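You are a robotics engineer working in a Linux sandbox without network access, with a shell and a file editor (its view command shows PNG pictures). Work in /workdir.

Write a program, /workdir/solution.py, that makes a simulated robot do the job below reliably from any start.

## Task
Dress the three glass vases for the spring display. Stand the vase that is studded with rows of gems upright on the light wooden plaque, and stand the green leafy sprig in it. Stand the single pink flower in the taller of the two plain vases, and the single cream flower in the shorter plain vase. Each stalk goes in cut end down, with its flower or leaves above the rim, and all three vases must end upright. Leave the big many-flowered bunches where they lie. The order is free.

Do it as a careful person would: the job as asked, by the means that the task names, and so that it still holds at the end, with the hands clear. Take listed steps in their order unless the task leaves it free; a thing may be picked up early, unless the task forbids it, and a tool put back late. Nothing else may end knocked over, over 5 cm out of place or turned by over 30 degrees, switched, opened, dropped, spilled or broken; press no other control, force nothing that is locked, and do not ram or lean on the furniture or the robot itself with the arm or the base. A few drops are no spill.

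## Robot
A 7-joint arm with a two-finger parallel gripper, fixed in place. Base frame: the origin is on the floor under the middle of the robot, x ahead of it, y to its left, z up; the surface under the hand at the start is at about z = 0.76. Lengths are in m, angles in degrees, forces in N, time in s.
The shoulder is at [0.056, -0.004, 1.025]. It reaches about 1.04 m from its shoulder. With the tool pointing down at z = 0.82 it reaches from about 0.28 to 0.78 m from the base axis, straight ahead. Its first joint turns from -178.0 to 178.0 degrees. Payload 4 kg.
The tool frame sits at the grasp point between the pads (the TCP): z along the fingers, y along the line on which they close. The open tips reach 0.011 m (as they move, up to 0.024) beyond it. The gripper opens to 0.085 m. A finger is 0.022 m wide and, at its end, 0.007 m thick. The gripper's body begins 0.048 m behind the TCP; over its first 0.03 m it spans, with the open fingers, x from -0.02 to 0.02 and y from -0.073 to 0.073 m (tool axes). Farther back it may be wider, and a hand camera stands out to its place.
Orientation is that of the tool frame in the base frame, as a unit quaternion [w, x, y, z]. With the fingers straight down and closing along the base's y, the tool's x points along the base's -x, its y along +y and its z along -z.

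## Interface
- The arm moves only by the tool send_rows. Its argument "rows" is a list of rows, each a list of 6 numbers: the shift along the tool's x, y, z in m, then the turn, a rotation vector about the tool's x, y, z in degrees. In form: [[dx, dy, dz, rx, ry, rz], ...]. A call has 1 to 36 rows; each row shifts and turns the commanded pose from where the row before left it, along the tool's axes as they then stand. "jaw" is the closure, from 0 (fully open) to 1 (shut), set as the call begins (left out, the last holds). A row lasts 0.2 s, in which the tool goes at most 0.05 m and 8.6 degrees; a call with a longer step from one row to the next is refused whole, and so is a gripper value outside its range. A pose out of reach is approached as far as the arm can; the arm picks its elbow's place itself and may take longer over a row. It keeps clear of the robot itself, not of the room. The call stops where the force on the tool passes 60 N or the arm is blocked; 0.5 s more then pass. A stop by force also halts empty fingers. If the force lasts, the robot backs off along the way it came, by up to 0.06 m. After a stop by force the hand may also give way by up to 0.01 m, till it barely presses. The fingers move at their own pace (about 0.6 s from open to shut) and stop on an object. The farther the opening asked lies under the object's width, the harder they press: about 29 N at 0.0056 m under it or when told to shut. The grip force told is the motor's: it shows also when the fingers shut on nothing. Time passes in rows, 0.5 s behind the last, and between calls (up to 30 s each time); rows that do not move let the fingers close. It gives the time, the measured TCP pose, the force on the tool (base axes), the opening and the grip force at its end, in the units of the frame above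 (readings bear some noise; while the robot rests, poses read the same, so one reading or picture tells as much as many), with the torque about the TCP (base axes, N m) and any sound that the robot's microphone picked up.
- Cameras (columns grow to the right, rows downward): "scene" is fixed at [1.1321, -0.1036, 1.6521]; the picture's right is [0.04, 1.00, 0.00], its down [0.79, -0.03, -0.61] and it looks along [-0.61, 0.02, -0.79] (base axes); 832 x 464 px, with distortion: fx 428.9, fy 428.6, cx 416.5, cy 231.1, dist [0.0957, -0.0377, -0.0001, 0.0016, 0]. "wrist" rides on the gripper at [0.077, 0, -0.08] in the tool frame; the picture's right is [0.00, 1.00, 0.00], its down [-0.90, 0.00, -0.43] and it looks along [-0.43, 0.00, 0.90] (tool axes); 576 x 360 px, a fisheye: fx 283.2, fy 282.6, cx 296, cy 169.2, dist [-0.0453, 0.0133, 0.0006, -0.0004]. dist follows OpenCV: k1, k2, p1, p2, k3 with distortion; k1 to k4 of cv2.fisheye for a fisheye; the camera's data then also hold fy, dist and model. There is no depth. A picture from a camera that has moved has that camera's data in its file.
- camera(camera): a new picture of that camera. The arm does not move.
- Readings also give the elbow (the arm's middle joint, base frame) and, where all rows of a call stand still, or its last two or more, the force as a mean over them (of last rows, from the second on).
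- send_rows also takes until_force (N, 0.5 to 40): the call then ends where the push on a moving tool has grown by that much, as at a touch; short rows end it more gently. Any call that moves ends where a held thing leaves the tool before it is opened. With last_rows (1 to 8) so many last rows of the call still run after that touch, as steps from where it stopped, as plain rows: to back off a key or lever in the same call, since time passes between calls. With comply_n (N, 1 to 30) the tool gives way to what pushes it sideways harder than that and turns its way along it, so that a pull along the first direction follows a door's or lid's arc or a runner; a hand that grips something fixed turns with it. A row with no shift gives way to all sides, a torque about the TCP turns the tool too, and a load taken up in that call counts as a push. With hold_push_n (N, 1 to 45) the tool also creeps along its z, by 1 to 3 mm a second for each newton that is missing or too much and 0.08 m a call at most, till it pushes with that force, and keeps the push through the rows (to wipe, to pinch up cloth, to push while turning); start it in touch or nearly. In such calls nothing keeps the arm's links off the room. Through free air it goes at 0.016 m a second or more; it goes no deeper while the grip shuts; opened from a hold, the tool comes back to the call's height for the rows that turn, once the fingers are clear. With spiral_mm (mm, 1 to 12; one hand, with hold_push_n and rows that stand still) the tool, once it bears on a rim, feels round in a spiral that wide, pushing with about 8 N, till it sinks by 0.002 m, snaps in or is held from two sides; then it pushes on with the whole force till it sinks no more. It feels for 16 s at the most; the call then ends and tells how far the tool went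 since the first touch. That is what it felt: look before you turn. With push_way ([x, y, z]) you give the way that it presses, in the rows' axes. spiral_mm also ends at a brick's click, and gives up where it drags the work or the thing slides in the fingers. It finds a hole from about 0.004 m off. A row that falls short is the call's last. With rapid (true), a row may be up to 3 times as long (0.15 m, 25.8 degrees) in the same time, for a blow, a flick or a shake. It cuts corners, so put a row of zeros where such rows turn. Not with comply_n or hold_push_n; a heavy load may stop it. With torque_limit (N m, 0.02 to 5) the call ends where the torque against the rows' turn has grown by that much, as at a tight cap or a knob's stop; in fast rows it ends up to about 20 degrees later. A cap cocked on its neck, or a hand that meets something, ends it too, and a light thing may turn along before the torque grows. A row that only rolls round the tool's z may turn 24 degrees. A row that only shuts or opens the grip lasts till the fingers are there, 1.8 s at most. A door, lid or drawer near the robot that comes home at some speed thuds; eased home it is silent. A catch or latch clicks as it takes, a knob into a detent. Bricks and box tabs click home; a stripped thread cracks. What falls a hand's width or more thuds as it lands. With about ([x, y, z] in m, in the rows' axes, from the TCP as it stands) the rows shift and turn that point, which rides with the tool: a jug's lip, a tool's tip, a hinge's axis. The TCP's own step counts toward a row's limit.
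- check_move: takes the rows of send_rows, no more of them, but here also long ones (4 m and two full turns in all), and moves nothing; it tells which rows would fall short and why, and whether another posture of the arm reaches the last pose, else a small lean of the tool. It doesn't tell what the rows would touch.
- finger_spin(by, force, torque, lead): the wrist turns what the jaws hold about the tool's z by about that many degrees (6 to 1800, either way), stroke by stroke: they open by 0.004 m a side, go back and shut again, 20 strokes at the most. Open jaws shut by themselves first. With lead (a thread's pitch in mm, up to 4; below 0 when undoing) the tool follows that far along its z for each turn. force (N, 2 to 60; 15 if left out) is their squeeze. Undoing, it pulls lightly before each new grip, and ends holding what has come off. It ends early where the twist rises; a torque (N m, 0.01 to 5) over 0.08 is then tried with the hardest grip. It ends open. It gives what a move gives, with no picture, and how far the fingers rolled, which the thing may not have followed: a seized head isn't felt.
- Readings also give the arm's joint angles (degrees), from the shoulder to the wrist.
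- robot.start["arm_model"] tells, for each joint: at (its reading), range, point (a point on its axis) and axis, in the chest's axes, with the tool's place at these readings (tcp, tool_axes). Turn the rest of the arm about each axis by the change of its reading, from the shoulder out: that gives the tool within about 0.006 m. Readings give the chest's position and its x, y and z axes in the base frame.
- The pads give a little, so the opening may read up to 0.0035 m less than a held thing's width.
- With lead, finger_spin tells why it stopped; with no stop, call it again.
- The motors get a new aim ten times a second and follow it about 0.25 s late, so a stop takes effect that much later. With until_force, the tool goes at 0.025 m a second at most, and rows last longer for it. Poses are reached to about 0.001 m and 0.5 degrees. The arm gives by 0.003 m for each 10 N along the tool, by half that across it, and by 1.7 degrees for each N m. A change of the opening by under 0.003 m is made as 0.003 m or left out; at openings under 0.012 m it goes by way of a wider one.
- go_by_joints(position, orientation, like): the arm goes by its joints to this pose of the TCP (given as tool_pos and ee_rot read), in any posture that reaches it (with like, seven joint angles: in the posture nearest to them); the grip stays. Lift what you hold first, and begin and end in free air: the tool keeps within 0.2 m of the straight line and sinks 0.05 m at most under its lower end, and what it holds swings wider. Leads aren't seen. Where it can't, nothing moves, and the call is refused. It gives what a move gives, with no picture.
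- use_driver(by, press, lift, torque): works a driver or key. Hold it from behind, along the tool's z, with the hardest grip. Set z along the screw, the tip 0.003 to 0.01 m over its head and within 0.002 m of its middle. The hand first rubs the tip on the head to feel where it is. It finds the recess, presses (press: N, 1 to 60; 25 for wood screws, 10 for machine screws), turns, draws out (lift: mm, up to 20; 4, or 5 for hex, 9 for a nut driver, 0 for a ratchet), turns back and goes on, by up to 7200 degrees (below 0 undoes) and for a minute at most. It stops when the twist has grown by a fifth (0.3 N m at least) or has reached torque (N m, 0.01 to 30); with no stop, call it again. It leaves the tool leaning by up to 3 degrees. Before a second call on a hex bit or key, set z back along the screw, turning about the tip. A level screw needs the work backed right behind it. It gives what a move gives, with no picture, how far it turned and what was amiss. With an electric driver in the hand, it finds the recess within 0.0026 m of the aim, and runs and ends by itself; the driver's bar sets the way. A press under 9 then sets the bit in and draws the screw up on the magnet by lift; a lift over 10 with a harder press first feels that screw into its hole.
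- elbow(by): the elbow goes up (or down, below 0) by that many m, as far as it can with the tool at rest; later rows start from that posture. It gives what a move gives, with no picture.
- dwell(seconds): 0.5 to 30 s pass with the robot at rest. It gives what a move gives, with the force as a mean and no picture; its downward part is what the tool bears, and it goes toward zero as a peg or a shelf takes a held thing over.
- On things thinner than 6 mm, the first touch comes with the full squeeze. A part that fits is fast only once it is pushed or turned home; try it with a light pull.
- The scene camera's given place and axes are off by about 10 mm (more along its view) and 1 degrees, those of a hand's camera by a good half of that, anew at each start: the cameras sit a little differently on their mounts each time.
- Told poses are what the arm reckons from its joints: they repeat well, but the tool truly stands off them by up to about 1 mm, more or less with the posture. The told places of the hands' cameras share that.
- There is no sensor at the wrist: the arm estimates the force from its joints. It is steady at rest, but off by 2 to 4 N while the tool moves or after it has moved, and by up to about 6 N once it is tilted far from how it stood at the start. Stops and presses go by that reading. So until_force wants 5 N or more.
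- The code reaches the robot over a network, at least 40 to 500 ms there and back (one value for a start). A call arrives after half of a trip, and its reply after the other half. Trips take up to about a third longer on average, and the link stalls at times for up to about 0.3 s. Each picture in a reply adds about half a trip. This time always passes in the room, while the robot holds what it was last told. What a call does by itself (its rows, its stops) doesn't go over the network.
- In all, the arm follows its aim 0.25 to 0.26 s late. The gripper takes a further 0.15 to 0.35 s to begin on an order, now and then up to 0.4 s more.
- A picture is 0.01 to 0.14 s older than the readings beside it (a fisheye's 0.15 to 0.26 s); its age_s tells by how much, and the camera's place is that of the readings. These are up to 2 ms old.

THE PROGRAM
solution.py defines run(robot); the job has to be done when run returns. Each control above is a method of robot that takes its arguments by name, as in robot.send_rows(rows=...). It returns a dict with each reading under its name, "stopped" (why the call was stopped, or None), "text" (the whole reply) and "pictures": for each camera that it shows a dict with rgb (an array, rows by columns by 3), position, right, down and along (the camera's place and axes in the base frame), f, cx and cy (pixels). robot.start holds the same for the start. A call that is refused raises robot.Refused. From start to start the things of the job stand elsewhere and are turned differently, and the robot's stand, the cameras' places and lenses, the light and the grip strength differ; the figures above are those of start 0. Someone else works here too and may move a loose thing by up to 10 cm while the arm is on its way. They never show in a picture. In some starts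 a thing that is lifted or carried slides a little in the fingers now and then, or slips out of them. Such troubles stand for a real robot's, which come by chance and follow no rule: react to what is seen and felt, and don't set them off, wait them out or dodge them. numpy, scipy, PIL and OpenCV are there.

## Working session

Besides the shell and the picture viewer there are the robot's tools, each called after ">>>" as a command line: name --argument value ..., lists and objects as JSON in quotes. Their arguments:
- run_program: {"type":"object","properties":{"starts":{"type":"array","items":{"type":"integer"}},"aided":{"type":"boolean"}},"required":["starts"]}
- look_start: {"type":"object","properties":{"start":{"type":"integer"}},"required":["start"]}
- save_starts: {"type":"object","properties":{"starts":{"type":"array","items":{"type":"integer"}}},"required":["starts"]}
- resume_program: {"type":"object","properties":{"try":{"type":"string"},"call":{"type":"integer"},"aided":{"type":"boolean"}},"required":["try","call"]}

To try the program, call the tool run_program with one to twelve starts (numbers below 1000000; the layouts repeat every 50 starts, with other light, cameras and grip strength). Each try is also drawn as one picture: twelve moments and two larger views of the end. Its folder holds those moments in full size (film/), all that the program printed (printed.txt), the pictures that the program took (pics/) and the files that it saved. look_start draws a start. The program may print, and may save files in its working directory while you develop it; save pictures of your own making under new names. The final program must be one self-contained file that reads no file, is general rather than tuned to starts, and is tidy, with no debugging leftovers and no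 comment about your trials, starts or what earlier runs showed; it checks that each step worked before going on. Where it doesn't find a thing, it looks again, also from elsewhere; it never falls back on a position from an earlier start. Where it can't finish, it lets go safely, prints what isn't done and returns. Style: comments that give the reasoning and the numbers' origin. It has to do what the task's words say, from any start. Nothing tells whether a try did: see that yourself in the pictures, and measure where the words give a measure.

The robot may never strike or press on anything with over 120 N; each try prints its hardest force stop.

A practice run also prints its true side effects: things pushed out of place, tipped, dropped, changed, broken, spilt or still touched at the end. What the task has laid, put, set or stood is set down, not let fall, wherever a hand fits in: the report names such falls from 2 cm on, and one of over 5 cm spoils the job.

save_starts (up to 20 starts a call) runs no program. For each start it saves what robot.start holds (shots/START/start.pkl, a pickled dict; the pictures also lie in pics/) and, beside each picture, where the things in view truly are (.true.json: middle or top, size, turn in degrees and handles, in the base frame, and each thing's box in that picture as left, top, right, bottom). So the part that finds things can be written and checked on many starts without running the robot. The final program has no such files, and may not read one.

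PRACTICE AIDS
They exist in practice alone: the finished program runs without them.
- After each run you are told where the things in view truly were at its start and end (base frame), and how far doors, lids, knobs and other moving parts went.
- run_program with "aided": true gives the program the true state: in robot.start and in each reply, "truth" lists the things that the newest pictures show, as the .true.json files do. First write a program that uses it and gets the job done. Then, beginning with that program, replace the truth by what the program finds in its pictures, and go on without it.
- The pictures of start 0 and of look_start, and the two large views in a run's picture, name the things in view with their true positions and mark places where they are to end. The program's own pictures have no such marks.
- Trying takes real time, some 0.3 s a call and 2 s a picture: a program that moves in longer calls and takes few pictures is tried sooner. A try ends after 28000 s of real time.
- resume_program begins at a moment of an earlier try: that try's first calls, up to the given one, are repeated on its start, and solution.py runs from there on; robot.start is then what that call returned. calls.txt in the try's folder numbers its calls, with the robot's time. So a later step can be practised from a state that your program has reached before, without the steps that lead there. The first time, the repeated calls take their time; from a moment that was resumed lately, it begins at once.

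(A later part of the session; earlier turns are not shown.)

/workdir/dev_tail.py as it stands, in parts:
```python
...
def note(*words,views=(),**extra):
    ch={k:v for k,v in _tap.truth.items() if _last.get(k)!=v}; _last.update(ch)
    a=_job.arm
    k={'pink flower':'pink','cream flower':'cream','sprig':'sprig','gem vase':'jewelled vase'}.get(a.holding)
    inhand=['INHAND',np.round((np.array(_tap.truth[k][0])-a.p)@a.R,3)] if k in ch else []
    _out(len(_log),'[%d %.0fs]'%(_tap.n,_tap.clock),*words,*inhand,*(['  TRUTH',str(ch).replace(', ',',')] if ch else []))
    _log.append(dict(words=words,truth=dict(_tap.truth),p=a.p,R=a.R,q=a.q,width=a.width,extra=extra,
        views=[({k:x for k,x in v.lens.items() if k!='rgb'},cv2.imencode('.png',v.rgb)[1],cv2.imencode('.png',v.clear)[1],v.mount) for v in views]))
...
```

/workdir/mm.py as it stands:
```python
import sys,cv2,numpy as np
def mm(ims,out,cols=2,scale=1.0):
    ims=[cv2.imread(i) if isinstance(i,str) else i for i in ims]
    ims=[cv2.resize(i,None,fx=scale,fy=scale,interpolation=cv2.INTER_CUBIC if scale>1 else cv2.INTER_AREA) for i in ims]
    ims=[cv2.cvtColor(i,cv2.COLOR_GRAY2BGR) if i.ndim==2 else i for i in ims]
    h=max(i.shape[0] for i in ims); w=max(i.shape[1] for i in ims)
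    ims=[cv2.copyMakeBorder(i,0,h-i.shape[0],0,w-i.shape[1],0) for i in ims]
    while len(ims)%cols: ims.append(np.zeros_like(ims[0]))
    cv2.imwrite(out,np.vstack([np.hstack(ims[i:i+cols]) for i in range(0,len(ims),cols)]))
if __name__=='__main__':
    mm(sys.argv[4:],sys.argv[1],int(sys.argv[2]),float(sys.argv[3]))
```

>>> run_program --starts '[0,3,21,22]' --aided true

```text
start 0: the program crashed; ended at 723 s after 400 calls; force stops 0; side effects: none; picture: runs/008_start0/film.png
truly, at the start (base frame, m): jewelled vase middle [0.344, 0.109, 0.852], turned 21.0 degrees; wooden plaque middle [0.49, -0.026, 0.767], turned 70.0 degrees; magnolia stem middle [0.483, 0.293, 0.781], turned 88.0 degrees; magnolia stem middle [0.505, -0.353, 0.787], turned -163.0 degrees; tall vase top [0.842, -0.155, 0.777], turned 62.0 degrees; green sprig middle [0.3, -0.42, 0.781], turned -90.0 degrees; gem vase top [0.346, 0.108, 0.776], turned 21.0 degrees; tripod leg middle [0.587, -0.232, 0.786], turned to -0.0 degrees (shut 0.0, open 62.0); table tripod middle [0.614, -0.166, 0.827], turned 8.0 degrees; tripod leg middle [0.571, -0.109, 0.786], turned to -0.0 degrees (shut 0.0, open 62.0); tripod leg middle [0.686, -0.156, 0.786], turned to -0.0 degrees (shut 0.0, open 62.0); rhinestone pack middle [0.717, -0.48, 0.762], turned -101.0 degrees; border sticker pack middle [0.631, -0.609, 0.765], turned -126.0 degrees
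truly, at the end (base frame, m): jewelled vase middle [0.488, -0.029, 0.866], turned 24.0 degrees; wooden plaque middle [0.49, -0.026, 0.767], turned 70.0 degrees; magnolia stem middle [0.887, -0.002, 0.929], turned 53.0 degrees; magnolia stem middle [0.857, -0.156, 0.934], turned 166.0 degrees; green sprig middle [0.491, 0.01, 0.945], turned -131.0 degrees; gem vase top [0.491, -0.03, 0.79], turned 24.0 degrees; table tripod middle [0.614, -0.166, 0.827], turned 8.0 degrees; tripod leg middle [0.587, -0.232, 0.786], turned to -0.0 degrees (shut 0.0, open 62.0); tall vase middle [0.842, -0.155, 0.873], turned 62.0 degrees; tripod leg middle [0.686, -0.156, 0.786], turned to -0.0 degrees (shut 0.0, open 62.0); tripod leg middle [0.571, -0.109, 0.786], turned to -0.0 degrees (shut 0.0, open 62.0); rhinestone pack middle [0.717, -0.48, 0.762], turned -101.0 degrees; medium vase middle [0.859, -0.003, 0.856], turned 160.0 degrees; narrow marbled block middle [0.963, -0.165, 0.771], turned -88.0 degrees; poster board middle [0.886, -0.053, 0.76], turned -90.0 degrees; border sticker pack middle [0.631, -0.609, 0.765], turned -126.0 degrees
truly, parts that move: tripod leg turns from 0 (shut) to 62 (open) degrees: -0 at the start, -0 to -0 on the way, -0 at the end; tripod leg turns from 0 (shut) to 62 (open) degrees: -0 at the start, -0 to -0 on the way, -0 at the end; tripod leg turns from 0 (shut) to 62 (open) degrees: -0 at the start, -0 to -0 on the way, -0 at the end; tripod leg turns from 0 (shut) to 62 (open) degrees: -0 at the start, -0 to -0 on the way, -0 at the end; loaded glue stick slides from 0 (shut) to 95 (open) mm: 0 at the start, 0 to 0 on the way, 0 at the end; outlet switch turns from -12 (shut) to 12 (open) degrees: 12 at the start, 12 to 12 on the way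, 12 at the end; glue gun trigger turns from 0 (shut) to 20 (open) degrees: -0 at the start, -0 to -0 on the way, -0 at the end; wire stand turns from 0 (shut) to 100 (open) degrees: -0 at the start, -0 to -0 on the way, -0 at the end
Setback: the pink flower was not found
Setback: the pink flower was not found
Setback: the pink flower was not found
Setback: the pink flower was not found
Setback: the pink flower was not found
Not done: the pink flower does not stand in the tall vase.
Traceback (most recent call last):
  File "solution.py", line 1241, in run
    finally: pickle.dump(_log,open('log.pkl','wb'))
             ~~~~~~~~~~~^^^^^^^^^^^^^^^^^^^^^^^^^^^
_pickle.PicklingError: Can't pickle <class '<run_path>.Setback'>: import of module '<run_path>' failed

start 3: the program crashed; ended at 384 s after 223 calls; force stops 0; side effects: none; picture: runs/008_start3/film.png
truly, at the start (base frame, m): jewelled vase middle [0.382, 0.07, 0.852], turned 150.0 degrees; wooden plaque middle [0.355, -0.132, 0.767], turned -120.0 degrees; magnolia stem middle [0.483, 0.293, 0.781], turned 88.0 degrees; short vase top [0.766, 0.229, 0.777], turned 153.0 degrees; magnolia stem middle [0.505, -0.353, 0.787], turned -163.0 degrees; tall vase top [0.815, -0.128, 0.777], turned -29.0 degrees; green sprig middle [0.386, -0.603, 0.781], turned 80.0 degrees; table tripod middle [0.614, -0.166, 0.827], turned 8.0 degrees; tripod leg middle [0.571, -0.109, 0.786], turned to -0.0 degrees (shut 0.0, open 62.0); tripod leg middle [0.587, -0.232, 0.786], turned to -0.0 degrees (shut 0.0, open 62.0); tripod leg middle [0.686, -0.156, 0.786], turned to -0.0 degrees (shut 0.0, open 62.0); tall vase middle [0.815, -0.128, 0.873], turned -29.0 degrees
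truly, at the end (base frame, m): jewelled vase middle [0.358, -0.133, 0.866], turned 158.0 degrees; wooden plaque middle [0.355, -0.132, 0.767], turned -120.0 degrees; magnolia stem middle [0.79, 0.215, 0.929], turned 22.0 degrees; magnolia stem middle [0.825, -0.117, 0.934], turned -149.0 degrees; tall vase top [0.815, -0.128, 0.777], turned -29.0 degrees; green sprig middle [0.34, -0.174, 0.942], turned 36.0 degrees; gem vase top [0.357, -0.13, 0.79], turned 158.0 degrees; table tripod middle [0.614, -0.166, 0.827], turned 8.0 degrees; tall vase middle [0.815, -0.128, 0.873], turned -29.0 degrees; tripod leg middle [0.686, -0.156, 0.786], turned to -0.0 degrees (shut 0.0, open 62.0); tripod leg middle [0.587, -0.232, 0.786], turned to -0.0 degrees (shut 0.0, open 62.0); tripod leg middle [0.571, -0.109, 0.786], turned to -0.0 degrees (shut 0.0, open 62.0); rhinestone pack middle [0.717, -0.48, 0.762], turned -101.0 degrees; poster board middle [0.886, -0.053, 0.76], turned -90.0 degrees; narrow marbled block middle [0.963, -0.165, 0.771], turned -88.0 degrees
truly, parts that move: tripod leg turns from 0 (shut) to 62 (open) degrees: -0 at the start, -0 to -0 on the way, -0 at the end; tripod leg turns from 0 (shut) to 62 (open) degrees: -0 at the start, -0 to -0 on the way, -0 at the end; tripod leg turns from 0 (shut) to 62 (open) degrees: -0 at the start, -0 to -0 on the way, -0 at the end; loaded glue stick slides from 0 (shut) to 95 (open) mm: 0 at the start, 0 to 0 on the way, 0 at the end; tripod leg turns from 0 (shut) to 62 (open) degrees: -0 at the start, -0 to -0 on the way, -0 at the end; glue gun trigger turns from 0 (shut) to 20 (open) degrees: -0 at the start, -0 to -0 on the way, -0 at the end; outlet switch turns from -12 (shut) to 12 (open) degrees: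 12 at the start, 12 to 12 on the way, 12 at the end; wire stand turns from 0 (shut) to 100 (open) degrees: -0 at the start, -0 to -0 on the way, -0 at the end
Setback: the sprig is no longer where it was
Traceback (most recent call last):
  File "solution.py", line 1241, in run
    finally: pickle.dump(_log,open('log.pkl','wb'))
             ~~~~~~~~~~~^^^^^^^^^^^^^^^^^^^^^^^^^^^
_pickle.PicklingError: Can't pickle <class '<run_path>.Setback'>: import of module '<run_path>' failed

start 21: the program crashed; ended at 1093 s after 625 calls; force stops 0; side effects: none; picture: runs/008_start21/film.png
truly, at the start (base frame, m): jewelled vase middle [0.366, 0.257, 0.852], turned -63.0 degrees; wooden plaque middle [0.484, 0.142, 0.767], turned 10.0 degrees; magnolia stem middle [0.276, 0.549, 0.781], turned 134.0 degrees; short vase top [0.568, 0.714, 0.777], turned -109.0 degrees; magnolia stem middle [0.748, 0.108, 0.787], turned -118.0 degrees; tall vase top [0.608, 0.538, 0.777], turned 155.0 degrees; green sprig middle [0.805, -0.186, 0.781], turned -69.0 degrees; gem vase top [0.365, 0.255, 0.776], turned -63.0 degrees; tripod leg middle [0.622, 0.327, 0.786], turned to -0.0 degrees (shut 0.0, open 62.0); table tripod middle [0.693, 0.318, 0.827], turned 53.0 degrees; tall vase middle [0.608, 0.538, 0.873], turned 155.0 degrees; tripod leg middle [0.721, 0.251, 0.786], turned to -0.0 degrees (shut 0.0, open 62.0); tripod leg middle [0.737, 0.375, 0.786], turned to -0.0 degrees (shut 0.0, open 62.0)
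truly, at the end (base frame, m): jewelled vase middle [0.492, 0.136, 0.866], turned -58.0 degrees; wooden plaque middle [0.484, 0.142, 0.767], turned 10.0 degrees; magnolia stem middle [0.587, 0.736, 0.929], turned 94.0 degrees; magnolia stem middle [0.748, 0.108, 0.787], turned -118.0 degrees; green sprig middle [0.538, 0.152, 0.94], turned -158.0 degrees; tripod leg middle [0.622, 0.327, 0.786], turned to -0.0 degrees (shut 0.0, open 62.0); table tripod middle [0.693, 0.318, 0.827], turned 53.0 degrees; tall vase middle [0.608, 0.538, 0.873], turned 155.0 degrees
truly, parts that move: tripod leg turns from 0 (shut) to 62 (open) degrees: -0 at the start, -0 to -0 on the way, -0 at the end; tripod leg turns from 0 (shut) to 62 (open) degrees: -0 at the start, -0 to -0 on the way, -0 at the end; tripod leg turns from 0 (shut) to 62 (open) degrees: -0 at the start, -0 to -0 on the way, -0 at the end; tripod leg turns from 0 (shut) to 62 (open) degrees: -0 at the start, -0 to -0 on the way, -0 at the end; loaded glue stick slides from 0 (shut) to 95 (open) mm: 0 at the start, 0 to 0 on the way, 0 at the end
Setback: the pink flower is no longer where it was
Setback: the pink flower is no longer where it was
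Setback: the pink flower is no longer where it was
Setback: the pink flower is no longer where it was
Setback: the pink flower is no longer where it was
Setback: the cream flower was not found
Setback: the cream flower was not found
Setback: the cream flower was not found
Setback: the cream flower was not found
Setback: the cream flower was not found
Setback: the pink flower is no longer where it was
Setback: the pink flower is no longer where it was
Setback: the pink flower is no longer where it was
Setback: the pink flower is no longer where it was
Setback: the pink flower is no longer where it was
Setback: the sprig was not found
Setback: the sprig was not found
Setback: the sprig was not found
Setback: the sprig was not found
Setback: the sprig was not found
Not done: the cream flower does not stand in the short vase.
Not done: the pink flower does not stand in the tall vase.
Not done: the sprig does not stand in the gem vase.
Traceback (most recent call last):
  File "solution.py", line 1241, in run
    finally: pickle.dump(_log,open('log.pkl','wb'))
             ~~~~~~~~~~~^^^^^^^^^^^^^^^^^^^^^^^^^^^
_pickle.PicklingError: Can't pickle <class '<run_path>.Setback'>: import of module '<run_path>' failed

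start 22: the program crashed; ended at 732 s after 409 calls; force stops 0; side effects: none; picture: runs/008_start22/film.png
truly, at the start (base frame, m): jewelled vase middle [0.353, 0.043, 0.852], turned -27.0 degrees; wooden plaque middle [0.48, -0.028, 0.767], turned -88.0 degrees; magnolia stem middle [0.483, 0.193, 0.781], turned 88.0 degrees; short vase top [0.867, -0.125, 0.777], turned 7.0 degrees; magnolia stem middle [0.505, -0.453, 0.787], turned -163.0 degrees; tall vase top [0.737, -0.114, 0.777], turned -11.0 degrees; green sprig middle [0.3, -0.52, 0.781], turned -90.0 degrees; gem vase top [0.354, 0.041, 0.776], turned -27.0 degrees; tall vase middle [0.737, -0.114, 0.873], turned -11.0 degrees; tripod leg middle [0.571, -0.209, 0.786], turned to -0.0 degrees (shut 0.0, open 62.0); polishing cloth middle [0.628, 0.333, 0.761], its own corners [[0.521, 0.43, 0.761], [0.529, 0.232, 0.761], [0.728, 0.24, 0.761], [0.72, 0.437, 0.761]], 100% lying open; table tripod middle [0.614, -0.266, 0.827], turned 8.0 degrees
truly, at the end (base frame, m): jewelled vase middle [0.478, -0.025, 0.866], turned -28.0 degrees; wooden plaque middle [0.48, -0.028, 0.767], turned -88.0 degrees; magnolia stem middle [0.889, -0.143, 0.929], turned 4.0 degrees; short vase top [0.867, -0.125, 0.777], turned 7.0 degrees; magnolia stem middle [0.727, -0.127, 0.933], turned 0.0 degrees; tall vase top [0.739, -0.114, 0.777], turned -15.0 degrees; green sprig middle [0.486, 0.02, 0.941], turned -127.0 degrees; table tripod middle [0.614, -0.266, 0.827], turned 8.0 degrees; tall vase middle [0.739, -0.114, 0.873], turned -15.0 degrees; tripod leg middle [0.571, -0.209, 0.786], turned to -0.0 degrees (shut 0.0, open 62.0); tripod leg middle [0.686, -0.256, 0.786], turned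 to -0.0 degrees (shut 0.0, open 62.0); tripod leg middle [0.587, -0.332, 0.786], turned to -0.0 degrees (shut 0.0, open 62.0); medium vase middle [0.867, -0.125, 0.856], turned 7.0 degrees
truly, parts that move: tripod leg turns from 0 (shut) to 62 (open) degrees: -0 at the start, -0 to -0 on the way, -0 at the end; tripod leg turns from 0 (shut) to 62 (open) degrees: -0 at the start, -0 to -0 on the way, -0 at the end; tripod leg turns from 0 (shut) to 62 (open) degrees: -0 at the start, -0 to -0 on the way, -0 at the end; tripod leg turns from 0 (shut) to 62 (open) degrees: -0 at the start, -0 to -0 on the way, -0 at the end; loaded glue stick slides from 0 (shut) to 95 (open) mm: 0 at the start, 0 to 0 on the way, 0 at the end; outlet switch turns from -12 (shut) to 12 (open) degrees: 12 at the start, 12 to 12 on the way, 12 at the end; glue gun trigger turns from 0 (shut) to 20 (open) degrees: -0 at the start, -0 to -0 on the way, -0 at the end; wire stand turns from 0 (shut) to 100 (open) degrees: -0 at the start, -0 to -0 on the way, -0 at the end
Setback: the pink flower was not found
Setback: the pink flower was not found
Setback: the pink flower was not found
Setback: the pink flower was not found
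Setback: the pink flower was not found
Not done: the pink flower does not stand in the tall vase.
Traceback (most recent call last):
  File "solution.py", line 1241, in run
    finally: pickle.dump(_log,open('log.pkl','wb'))
             ~~~~~~~~~~~^^^^^^^^^^^^^^^^^^^^^^^^^^^
_pickle.PicklingError: Can't pickle <class '<run_path>.Setback'>: import of module '<run_path>' failed
```

```bash
cd /workdir && sed -i 's/dict(words=words,/dict(words=[str(w) if isinstance(w,Exception) else w for w in words],/' dev_tail.py && cut -c1-230 runs/008_start0/notes.txt | grep -v -E "located|searched|SETBACK" | head -75
```

```text
0 [27 53s] found [775, 335] [ 0.49  -0.027  0.774] 0.7 [(True, 0.212, 0.14, 0.0), (False, 0.278, 0.14, 0.01), (False, 0.278, 0.13, -0.04)]   TRUTH {'jewelled vase': ([0.344,0.109,0.852],21.0,0),'wooden plaque': ([0.49,-0.026,0.767
1 [35 82s] vase [ 0.8579 -0.0026  0.9482] 0.51 0.55 3 [2.10e-02 1.77e+02]
2 [43 96s] vase [ 0.8399 -0.1546  0.984 ] 0.48 0.48 3 [2.10e-02 2.16e+02]
3 [49 110s] vase [0.3439 0.1069 0.9433] 0.33 0.63 2 [8.00e-02 1.23e+02]
4 [58 125s] spot gem vase [(array([ 0.001, -0.001]), 0.58), (array([-0.017,  0.081]), 0.21)]
5 [58 125s] plaque [ 0.49  -0.026  0.774] 0.88
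6 [62 130s] spot gem vase [(array([ 0.001, -0.001]), 0.53), (array([-0.045, -0.128]), 0.31)]
7 [65 132s] spot gem vase [(array([0.003, 0.001]), 0.49), (array([-0.047, -0.13 ]), 0.31)]
8 [70 139s] pinched 0.0048 [-1.5  0.2  1.1]   TRUTH {'jewelled vase': ([0.343,0.106,0.853],24.0,0)}
9 [73 141s] lifted 0.0048 [-0.3 -0.5 -2.9] INHAND [-0.002 -0.04   0.083]   TRUTH {'jewelled vase': ([0.342,0.105,0.883],24.0,1)}
10 [76 145s] over 0.0048 [-1.1  0.2 -4.5] [ 0.49  -0.027  0.774] 0.71 INHAND [-0.002 -0.04   0.082]   TRUTH {'jewelled vase': ([0.488,-0.028,0.883],24.0,1)}
11 [77 150s] down True 0.005666666666666598 [-0.7 -0.4 -1.6] INHAND [-0.003 -0.041  0.082]   TRUTH {'jewelled vase': ([0.488,-0.028,0.867],24.0,0)}
12 [81 154s] spot gem vase [(array([-0.001, -0.004]), 0.52), (array([ 0.126, -0.033]), 0.36)]   TRUTH {'jewelled vase': ([0.488,-0.029,0.866],24.0,0)}
14 [96 177s] gripped 0.004 [0.4 0.9 1.4] [ 32.  51.   3.  76.  -3.  54. -24.] [ 0.0006 -0.0005  0.0046] [ 0.99  0.   -0.12]   TRUTH {'cream': ([0.483,0.291,0.781],89.0,83)}
15 [100 181s] lifted 0.0036 INHAND [-0.075 -0.002  0.015]   TRUTH {'cream': ([0.483,0.292,0.911],89.0,83)}
16 [107 192s] over 0.0036 [-2. 31. -2. 71.  0.  2. -0.] [ 0.857 -0.002  0.998] INHAND [-0.075 -0.002  0.015]   TRUTH {'cream': ([0.879,0.0,1.163],49.0,7)}
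17 [107 192s] spot short vase [(array([ 0.   , -0.002]), 0.67), (array([0.128, 0.128]), 0.55)]
18 [109 202s] in False [0.0008 0.0002 0.0195] [-0.9 -2.3 -0.8] INHAND [-0.075 -0.001  0.015]   TRUTH {'cream': ([0.872,0.0,0.96],49.0,7)}
19 [112 206s] home False [ 0.0001  0.0008 -0.0012] [-0.5 -2.1  3.7] INHAND [-0.075 -0.     0.015]   TRUTH {'cream': ([0.872,0.0,0.939],49.0,7)}
20 [116 211s]    stalk_in [1.] 4.0   TRUTH {'cream': ([0.887,-0.002,0.929],53.0,22)}
21 [116 211s] away (0.9999999403953553, 4.0)
23 [132 234s] gripped 0.0028 [-1.1  1.3  1.8] [-37.  57.  -6.  61.   6.  62.  31.] [0.0001 0.0001 0.0044] [ 0.99 -0.01 -0.12]   TRUTH {'pink': ([0.505,-0.353,0.787],-156.0,83)}
24 [136 238s] lifted 0.0028 INHAND [-0.074 -0.003  0.01 ]   TRUTH {'pink': ([0.505,-0.354,0.917],-156.0,83)}
25 [143 250s] over 0.0028 [ -3.  29.  11.  70.   8.   6. -14.] [ 0.839 -0.154  1.034] INHAND [-0.073 -0.002  0.01 ]   TRUTH {'pink': ([0.853,-0.156,1.2],168.0,6)}
26 [143 250s] spot tall vase [(array([ 0.002, -0.001]), 0.77), (array([-0.17 , -0.107]), 0.47)]
27 [145 262s] in False [ 0.0002 -0.0005  0.0205] [-0.3 -1.6  0.3] INHAND [-0.073 -0.002  0.011]   TRUTH {'pink': ([0.847,-0.155,0.963],168.0,6)}
28 [148 266s] home False [-0.     -0.0005 -0.0016] [-0.8 -1.6  3.7] INHAND [-0.073 -0.002  0.011]   TRUTH {'pink': ([0.847,-0.155,0.94],168.0,6)}
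29 [152 271s]    stalk_in [1.   0.21] 344.0   TRUTH {'pink': ([0.857,-0.156,0.934],166.0,19)}
30 [152 271s] away (0.20730370034774145, 344.0)
32 [171 304s] gripped 0.006 [-2.   0.5  1.2] [-65.  40.  -6. 104.   7.  36. 143.] [0.001  0.     0.0188] [ 1.   -0.   -0.05]   TRUTH {'sprig': ([0.298,-0.42,0.781],-90.0,0)}
33 [175 308s] lifted 0.006 INHAND [-0.023  0.017  0.005]   TRUTH {'sprig': ([0.298,-0.419,0.91],-90.0,1)}
34 [180 315s] over 0.006 [-68.  34. -43.  89. -54.  91. 118.] [ 0.49  -0.026  1.007] INHAND [-0.022  0.018  0.004]   TRUTH {'sprig': ([0.51,-0.024,1.179],-76.0,81)}
35 [180 315s] spot gem vase [(array([ 0.126, -0.015]), 0.47), (array([-0.001,  0.002]), 0.43)]
36 [182 325s] in False [-0.0003  0.      0.0201] [-1.3 -1.   0.4] INHAND [-0.022  0.019  0.004]   TRUTH {'sprig': ([0.509,-0.032,0.982],-76.0,81)}
37 [185 330s] home True [-0.0006  0.0001 -0.0004] [ 0.3 -1.8  1.8] INHAND [-0.022  0.018  0.004]   TRUTH {'sprig': ([0.508,-0.032,0.961],-76.0,81)}
38 [189 334s]    stalk_in [1.   0.26] 56.0   TRUTH {'sprig': ([0.491,0.01,0.945],-131.0,110)}
39 [189 334s] away (0.26042670011520386, 56.0)
40 [195 346s] spot gem vase [(array([-0.002, -0.004]), 0.4), (array([-0.16 , -0.173]), 0.32)]
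41 [195 346s]    stalk_in [0.97 0.41] 60.0
42 [195 346s] inspect gem vase 0.41 60.0 75.0
43 [195 346s] plaque (array([ 0.48986208, -0.02909326,  0.774     ]), 70.0, 0.7714523077011108) [ 0.48785    -0.02952597  0.95733333]
44 [202 359s] spot short vase [(array([-0.001, -0.   ]), 0.52), (array([0.07, 0.02]), 0.24)]
45 [202 359s]    stalk_in [0.45 0.99 0.99] 0.0
46 [202 359s] inspect short vase 0.45 0.0 0.0
47 [209 372s] spot tall vase [(array([ 0.   , -0.003]), 0.46), (array([-0.171,  0.165]), 0.15)]
48 [209 372s]    stalk_in [0.81 0.66 0.17] 344.0
49 [209 372s] inspect tall vase 0.17 344.0 -14.999999999999993
65 [384 695s] spot gem vase [(array([ 0.   , -0.002]), 0.41), (array([-0.125, -0.055]), 0.33)]
66 [384 695s]    stalk_in [0.95 0.49] 64.0
67 [384 695s] inspect gem vase 0.49 64.0 60.0
68 [384 695s] plaque (array([ 0.48986208, -0.02909326,  0.774     ]), 70.0, 0.772055983543396) [ 0.48835    -0.03152597  0.95733333]
69 [392 708s] spot short vase [(array([ 0.001, -0.002]), 0.53), (array([0.075, 0.02 ]), 0.24)]
70 [392 708s]    stalk_in [0.44 0.97 1.  ] 4.0
71 [392 708s] inspect short vase 0.44 4.0 0.0
72 [399 721s] spot tall vase [(array([0.001, 0.002]), 0.47), (array([ 0.085, -0.037]), 0.21)]
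73 [399 721s]    stalk_in [0.44 0.79 0.25] 340.0
74 [399 721s] inspect tall vase 0.25 340.0 None
```

```bash
cd /workdir && for s in 3 21 22; do echo == $s; grep -E "found \[|vase \[|stalk_in|inspect|shows|plaque |spot|down|gripped" runs/008_start$s/notes.txt | sed 's/TRUTH.*//; s/array//g' | cut -c1-150 | head -48; done; ls runs/008_start21/pics | wc -l;  ls runs/008_start21/pics | head -4
```

```text
== 3
0 [27 54s] found [966, 410] [ 0.357 -0.132  0.774] 0.88 [(True, 0.20800000000000002, 0.16, 0.0), (False, 0.276, 0.14, -0.05), (False, 0.276, 0.14, 0.0
1 [37 87s] vase [ 0.8155 -0.1273  0.9832] 0.53 0.53 3 [1.30e-02 1.89e+02]
2 [46 102s] vase [0.7655 0.2282 0.9477] 0.44 0.57 3 [1.80e-02 1.98e+02]
3 [52 113s] vase [0.3805 0.0727 0.9425] 0.37 0.67 2 [6.70e-02 2.73e+02]
4 [62 129s] spot gem vase [(([ 0.001, -0.001]), 0.59), (([0.057, 0.064]), 0.23)]
5 [62 129s] plaque [ 0.357 -0.132  0.774] 0.89
6 [65 133s] spot gem vase [(([0., 0.]), 0.55), (([-0.162,  0.041]), 0.25)]
7 [68 135s] spot gem vase [(([ 0.002, -0.001]), 0.55), (([-0.102, -0.166]), 0.31)]
11 [80 152s] down True 0.013499999999999845 [ 1.  -0.9 -1.7] INHAND [-0.     0.042  0.089]   
12 [84 156s] spot gem vase [(([0.001, 0.   ]), 0.56), (([-0.125,  0.083]), 0.31)]   
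14 [98 175s] gripped 0.0029 [ 1.1 -0.5  1.9] [-38.  57.  -7.  60.   6.  63.  31.] [-0.0009  0.0002  0.0051] [ 0.99 -0.   -0.13]   
17 [107 187s] spot tall vase [(([-0.003, -0.023]), 0.48), (([-0.094, -0.032]), 0.38)]
20 [116 209s]    stalk_in [0.95 0.84] 32.0   
23 [135 240s] gripped 0.004 [ 0.7 -1.2  1.1] [ 34.  51.   6.  75.  -6.  54. -22.] [-0.0004  0.0002  0.0057] [ 0.99 -0.   -0.12]   
26 [144 252s] spot short vase [(([ 0.003, -0.001]), 0.53), (([ 0.172, -0.102]), 0.47)]
29 [153 272s]    stalk_in [0.87 0.93] 324.0   
32 [167 294s] shows not
35 [183 315s] gripped 0.0061 [-0.5 -1.4  0.1] [-61.  68.  -1.  38.   4.  71. -42.] [-0.      0.0008  0.0179] [ 1.   -0.    0.03]   
38 [194 330s] spot gem vase [(([ 0.047, -0.019]), 0.58), (([-0.076, -0.026]), 0.57)]
41 [203 350s]    stalk_in [0.98 0.54] 228.0   
43 [209 360s] spot gem vase [(([0.001, 0.001]), 0.5), (([-0.073,  0.047]), 0.31)]
44 [209 360s]    stalk_in [0.56 0.6 ] 228.0
45 [209 360s] inspect gem vase 0.56 228.0 -120.00000000000001
46 [209 360s] plaque (([ 0.35699591, -0.13233928,  0.774     ]), 60.0, 0.6934775710105896) [ 0.35838217 -0.13042     0.9565    ]
47 [216 370s] spot short vase [(([ 0.001, -0.001]), 0.53), (([0.041, 0.144]), 0.36)]
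48 [216 370s]    stalk_in [0.91 0.53 0.91] 320.0
49 [216 370s] inspect short vase 0.53 320.0 -30.00000000000003
50 [223 383s] spot tall vase [(([ 0.   , -0.001]), 0.54), (([ 0.058, -0.058]), 0.19)]
51 [223 383s]    stalk_in [0.46 0.93 0.84] 32.0
52 [223 383s] inspect tall vase 0.46 32.0 29.999999999999996
== 21
0 [29 59s] found [976, 335] [0.484 0.142 0.774] 0.71 [(True, 0.21, 0.16, 0.0), (False, 0.278, 0.15, -0.06), (False, 0.274, 0.14, 0.06)]   
1 [38 89s] vase [0.606  0.5373 0.986 ] 0.53 0.47 3 [1.90e-02 1.92e+02]
2 [46 103s] vase [0.57   0.7153 0.947 ] 0.51 0.55 3 [3.2e-02 2.1e+02]
3 [52 117s] vase [0.363  0.2523 0.9437] 0.48 0.65 2 [4.6e-02 1.2e+02]
4 [62 133s] spot gem vase [(([0.003, 0.002]), 0.71), (([-0.16 , -0.158]), 0.24)]
5 [62 133s] plaque [0.484 0.142 0.774] 0.83
6 [65 137s] spot gem vase [(([-0.001, -0.001]), 0.72), (([0.128, 0.063]), 0.31)]
7 [68 139s] spot gem vase [(([-0.001, -0.001]), 0.71), (([-0.037,  0.12 ]), 0.33)]
11 [80 157s] down True 0.006233333333333202 [ 1.2  0.5 -2.2] INHAND [ 0.002 -0.041  0.083]   
12 [84 161s] spot gem vase [(([ 0.002, -0.003]), 0.68), (([-0.121, -0.088]), 0.29)]   
14 [99 182s] gripped 0.0043 [-0.9  0.5  1.1] [ 67.  62.   3.  50.  -3.  68. -15.] [0.0003 0.0005 0.0051] [ 0.99 -0.   -0.14]   
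17 [109 196s] spot short vase [(([-0.   , -0.001]), 0.82), (([-0.121, -0.007]), 0.41)]
20 [118 216s]    stalk_in [1.   0.32] 40.0   
23 [131 236s] shows not
26 [143 252s] shows not
29 [155 268s] shows not
32 [167 283s] shows not
35 [179 300s] shows not
38 [195 325s] gripped 0.0059 [ 0.2  2.9 -0.4] [-10.  73.  -3.  27.  12.  75. 115.] [ 0.0002 -0.0003  0.0223] [ 0.98 -0.01 -0.19]   
41 [204 338s] spot gem vase [(([ 0.001, -0.004]), 0.74), (([0.009, 0.075]), 0.3)]
44 [213 358s]    stalk_in [0.95 0.01] 56.0   
46 [219 370s] spot gem vase [(([ 0.001, -0.006]), 0.44), (([-0.071,  0.056]), 0.24)]
47 [219 370s]    stalk_in [0.85 0.19] 332.0
48 [219 370s] inspect gem vase 0.19 332.0 90.0
49 [219 370s] plaque (([0.48545808, 0.13833932, 0.774     ]), 10.0, 0.7469351887702942) [0.48515    0.13667403 0.95766667]
50 [227 384s] spot short vase [(([-0.001,  0.001]), 0.46), (([-0.036,  0.121]), 0.32)]
51 [227 384s]    stalk_in [0.91 0.76 0.3 ] 44.0
52 [227 384s] inspect short vase 0.3 44.0 45.0
53 [234 395s] spot tall vase [(([0.001, 0.   ]), 0.5), (([-0.068,  0.12 ]), 0.27)]
54 [234 395s]    stalk_in [0.02 0.2  0.04] 24.0
55 [234 395s] inspect tall vase 0.02 24.0 None
73 [388 685s] shows not
76 [400 702s] shows not
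79 [412 717s] shows not
82 [424 734s] shows not
85 [436 750s] shows not
102 [606 1061s] spot gem vase [(([-0.073,  0.054]), 0.2), (([-0.005, -0.001]), 0.18)]   
103 [613 1073s] spot gem vase [(([ 0.005, -0.006]), 0.55), (([0.081, 0.027]), 0.28)]   
104 [613 1073s]    stalk_in [0.73 0.59 0.  ] 36.0
105 [613 1073s] inspect gem vase 0.0 36.0 None
106 [613 1073s] plaque (([0.48395808, 0.14183932, 0.774     ]), 10.0, 0.7027300596237183) [0.48965    0.13117403 0.95766667]
107 [619 1082s] spot short vase [(([ 0.001, -0.001]), 0.58), (([-0.114,  0.096]), 0.34)]
108 [619 1082s]    stalk_in [0.97 0.91 0.38] 52.0
109 [619 1082s] inspect short vase 0.38 52.0 None
110 [625 1092s] spot tall vase [(([0.001, 0.002]), 0.5), (([-0.068,  0.117]), 0.28)]
111 [625 1092s]    stalk_in [0.   0.19 0.06] 96.0
112 [625 1092s] inspect tall vase 0.0 96.0 None
== 22
0 [28 56s] found [958, 399] [ 0.48  -0.027  0.774] 0.85 [(True, 0.21, 0.17, 0.0), (False, 0.278, 0.15, -0.05), (False, 0.276, 0.15, 0.03)]   
1 [38 90s] vase [ 0.7367 -0.1131  0.9825] 0.59 0.54 3 [2.00e-02 1.35e+02]
2 [46 104s] vase [ 0.8667 -0.1231  0.9473] 0.54 0.62 3 [2.40e-02 2.88e+02]
3 [52 115s] vase [0.3537 0.0429 0.944 ] 0.35 0.66 2 [6.70e-02 1.08e+02]
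4 [61 130s] spot gem vase [(([0.001, 0.001]), 0.54), (([-0.055, -0.059]), 0.26)]
5 [61 130s] plaque [ 0.48  -0.025  0.774] 0.91
6 [65 134s] spot gem vase [(([ 0.001, -0.004]), 0.47), (([-0.072,  0.038]), 0.37)]
7 [68 136s] spot gem vase [(([ 0.001, -0.003]), 0.55), (([ 0.158, -0.084]), 0.33)]
11 [81 154s] down True 0.006399999999999961 [ 0.4 -0.3 -1.7] INHAND [-0.    -0.041  0.084]   
12 [85 158s] spot gem vase [(([ 0.   , -0.003]), 0.62), (([-0.119,  0.067]), 0.49)]   
14 [100 179s] gripped 0.0043 [ 0.7 -0.2  1.3] [ 23.  46.   3.  86.  -3.  48. -14.] [-0.0009 -0.0004  0.0053] [ 0.99  0.01 -0.13]   
17 [110 192s] spot short vase [(([ 0.001, -0.002]), 0.68), (([ 0.07 , -0.117]), 0.44)]
20 [119 211s]    stalk_in [1.   0.96] 316.0   
23 [137 238s] gripped 0.0029 [0.2 0.7 1.8] [-43.  68.  -8.  38.   8.  75.  38.] [-0.0003  0.0001  0.0053] [ 0.99 -0.   -0.12]   
26 [147 254s] spot tall vase [(([-0.003, -0.021]), 0.69), (([0.174, 0.121]), 0.48)]
29 [156 276s]    stalk_in [1.   0.12] 108.0   
32 [176 313s] gripped 0.006 [ 0.3 -0.6  1.4] [-70.  48.  -8.  84.   8.  48. 149.] [-0.0001 -0.0011  0.0169] [ 1.    0.   -0.04]   
35 [185 325s] spot gem vase [(([0.   , 0.005]), 0.57), (([ 0.041, -0.075]), 0.45)]
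38 [194 343s]    stalk_in [1.   0.65] 64.0   
40 [200 355s] spot gem vase [(([-0.002, -0.002]), 0.53), (([ 0.158, -0.132]), 0.23)]
41 [200 355s]    stalk_in [0.99 0.9 ] 68.0
42 [200 355s] inspect gem vase 0.9 68.0 75.0
43 [200 355s] plaque (([ 0.48119865, -0.02858819,  0.774     ]), 92.0, 0.6701323986053467) [ 0.47801783 -0.02628     0.958     ]
44 [207 368s] spot short vase [(([ 0.001, -0.001]), 0.51), (([ 0.165, -0.084]), 0.15)]
45 [207 368s]    stalk_in [0.91 0.57 0.94] 316.0
46 [207 368s] inspect short vase 0.57 316.0 -45.000000000000014
47 [216 383s] spot tall vase [(([0.   , 0.001]), 0.54), (([0.168, 0.13 ]), 0.24)]
48 [216 383s]    stalk_in [1.   0.63 0.07] 280.0
49 [216 383s] inspect tall vase 0.07 280.0 -75.00000000000003
65 [392 702s] spot gem vase [(([ 0.001, -0.001]), 0.49), (([-0.037, -0.077]), 0.26)]
66 [392 702s]    stalk_in [0.99 0.91] 68.0
67 [392 702s] inspect gem vase 0.91 68.0 68.0
68 [392 702s] plaque (([ 0.48119865, -0.02858819,  0.774     ]), 92.0, 0.6675631403923035) [ 0.47851783 -0.02728     0.958     ]
69 [400 715s] spot short vase [(([ 0.001, -0.001]), 0.6), (([0.043, 0.142]), 0.24)]   
70 [400 715s]    stalk_in [0.89 0.54 0.94] 316.0
71 [400 715s] inspect short vase 0.54 316.0 316.0
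72 [409 732s] spot tall vase [(([ 0.001, -0.001]), 0.46), (([0.174, 0.12 ]), 0.3)]   
73 [409 732s]    stalk_in [0.72 0.24 0.26] 212.0
74 [409 732s] inspect tall vase 0.24 212.0 None
548
000_scene.json
000_scene.png
000_wrist.json
000_wrist.png
```

```bash
cd /workdir && ls runs/008_start21/pics | grep png | tr '\n' ' ' | cut -c1-1500; echo; sed -n '128,133p;209,214p' runs/008_start21/calls.txt | cut -c1-100; sed -n '23,24p;39,47p' runs/008_start21/notes.txt | cut -c1-250; sed -n '32,36p' runs/008_start3/notes.txt | cut -c1-250
```

```text
000_scene.png 000_wrist.png 007_wrist.png 009_wrist.png 014_wrist.png 018_wrist.png 022_wrist.png 023_scene.png 026_wrist.png 029_wrist.png 032_wrist.png 034_wrist.png 038_wrist.png 043_wrist.png 046_wrist.png 050_wrist.png 054_wrist.png 056_wrist.png 060_wrist.png 064_wrist.png 068_wrist.png 074_wrist.png 079_wrist.png 080_scene.png 082_wrist.png 083_scene.png 085_wrist.png 086_scene.png 090_wrist.png 091_scene.png 093_wrist.png 094_scene.png 096_wrist.png 097_scene.png 102_wrist.png 103_scene.png 107_wrist.png 110_wrist.png 111_scene.png 113_wrist.png 115_wrist.png 119_wrist.png 120_scene.png 123_wrist.png 124_scene.png 129_wrist.png 130_scene.png 135_wrist.png 136_scene.png 139_wrist.png 140_scene.png 145_wrist.png 149_wrist.png 150_scene.png 152_wrist.png 154_wrist.png 155_scene.png 159_wrist.png 161_wrist.png 162_scene.png 164_wrist.png 166_wrist.png 167_scene.png 171_wrist.png 173_wrist.png 174_scene.png 176_wrist.png 178_wrist.png 179_scene.png 183_wrist.png 185_wrist.png 186_scene.png 188_wrist.png 190_wrist.png 191_scene.png 195_wrist.png 197_wrist.png 198_scene.png 200_wrist.png 202_wrist.png 203_scene.png 208_wrist.png 209_scene.png 212_wrist.png 214_wrist.png 217_wrist.png 218_scene.png 221_wrist.png 222_scene.png 226_wrist.png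 227_scene.png 231_wrist.png 232_scene.png 235_wrist.png 236_scene.png 241_wrist.png 242_scene.png 246_wrist.png 249_wrist.png 250_scene.png 253_wrist.png 256_wrist.png 257_scene.png 261_wrist.png 263_wrist.png 264_scene.png 268_wrist.png 27

128 234.1 s go_by_joints
129 234.3 s camera
130 235.9 s send_rows
131 236.2 s camera
132 236.5 s camera
133 239.3 s send_rows
209 353.3 s camera
210 355.3 s send_rows
211 357.6 s send_rows
212 357.9 s camera
213 358.2 s camera
214 360.4 s send_rows
22 [127 230s] located pink flower [([[0.636, -0.01, 0.762], [0.83, 0.183, 0.799]], 0.274, 0.19, 0.01)]
23 [131 236s] shows not
38 [195 325s] gripped 0.0059 [ 0.2  2.9 -0.4] [-10.  73.  -3.  27.  12.  75. 115.] [ 0.0002 -0.0003  0.0223] [ 0.98 -0.01 -0.19]   TRUTH {'sprig': ([0.805,-0.186,0.781],-71.0,0)}
39 [199 330s] lifted 0.0059 INHAND [-0.024  0.018  0.01 ]   TRUTH {'sprig': ([0.767,-0.177,0.912],-70.0,3)}
40 [204 338s] over 0.0059 [-42.  26. -33.  89. -56.  89. 113.] [0.485 0.143 1.007] INHAND [-0.025  0.019  0.009]   TRUTH {'sprig': ([0.504,0.147,1.175],-67.0,80)}
41 [204 338s] spot gem vase [(array([ 0.001, -0.004]), 0.74), (array([0.009, 0.075]), 0.3)]
42 [206 349s] in False [-0.0007  0.0003  0.02  ] [-0.3  3.1 -0.8] INHAND [-0.024  0.019  0.01 ]   TRUTH {'sprig': ([0.503,0.139,0.978],-69.0,80)}
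43 [209 353s] home True [ 0.0002 -0.0003  0.0028] [0.4 4.8 0.6] INHAND [-0.024  0.019  0.01 ]   TRUTH {'sprig': ([0.504,0.139,0.961],-69.0,80)}
44 [213 358s]    stalk_in [0.95 0.01] 56.0   TRUTH {'sprig': ([0.483,0.18,0.946],-127.0,110)}
45 [213 358s] away (0.014615499724944433, 56.0)
46 [219 370s] spot gem vase [(array([ 0.001, -0.006]), 0.44), (array([-0.071,  0.056]), 0.24)]
31 [163 289s] located sprig [([[0.449, -0.445, 0.763], [0.396, -0.649, 0.77]], 0.21, 0.19, 0.0)]
32 [167 294s] shows not
33 [168 294s] SETBACK the sprig is no longer where it was
34 [175 304s] located sprig [([[0.449, -0.446, 0.763], [0.396, -0.648, 0.771]], 0.20800000000000002, 0.19, 0.0)]
35 [183 315s] gripped 0.0061 [-0.5 -1.4  0.1] [-61.  68.  -1.  38.   4.  71. -42.] [-0.      0.0008  0.0179] [ 1.   -0.    0.03]   TRUTH {'sprig': ([0.388,-0.603,0.781],80.0,0)}
```

```bash
cd /workdir && P=runs/008_start21/pics; python3 mm.py v/a.png 3 0.9 $P/152_wrist.png $P/154_wrist.png $P/217_wrist.png $P/235_wrist.png $P/241_wrist.png $P/246_wrist.png $P/249_wrist.png $P/253_wrist.png $P/256_wrist.png
```

```text
(no output)
```

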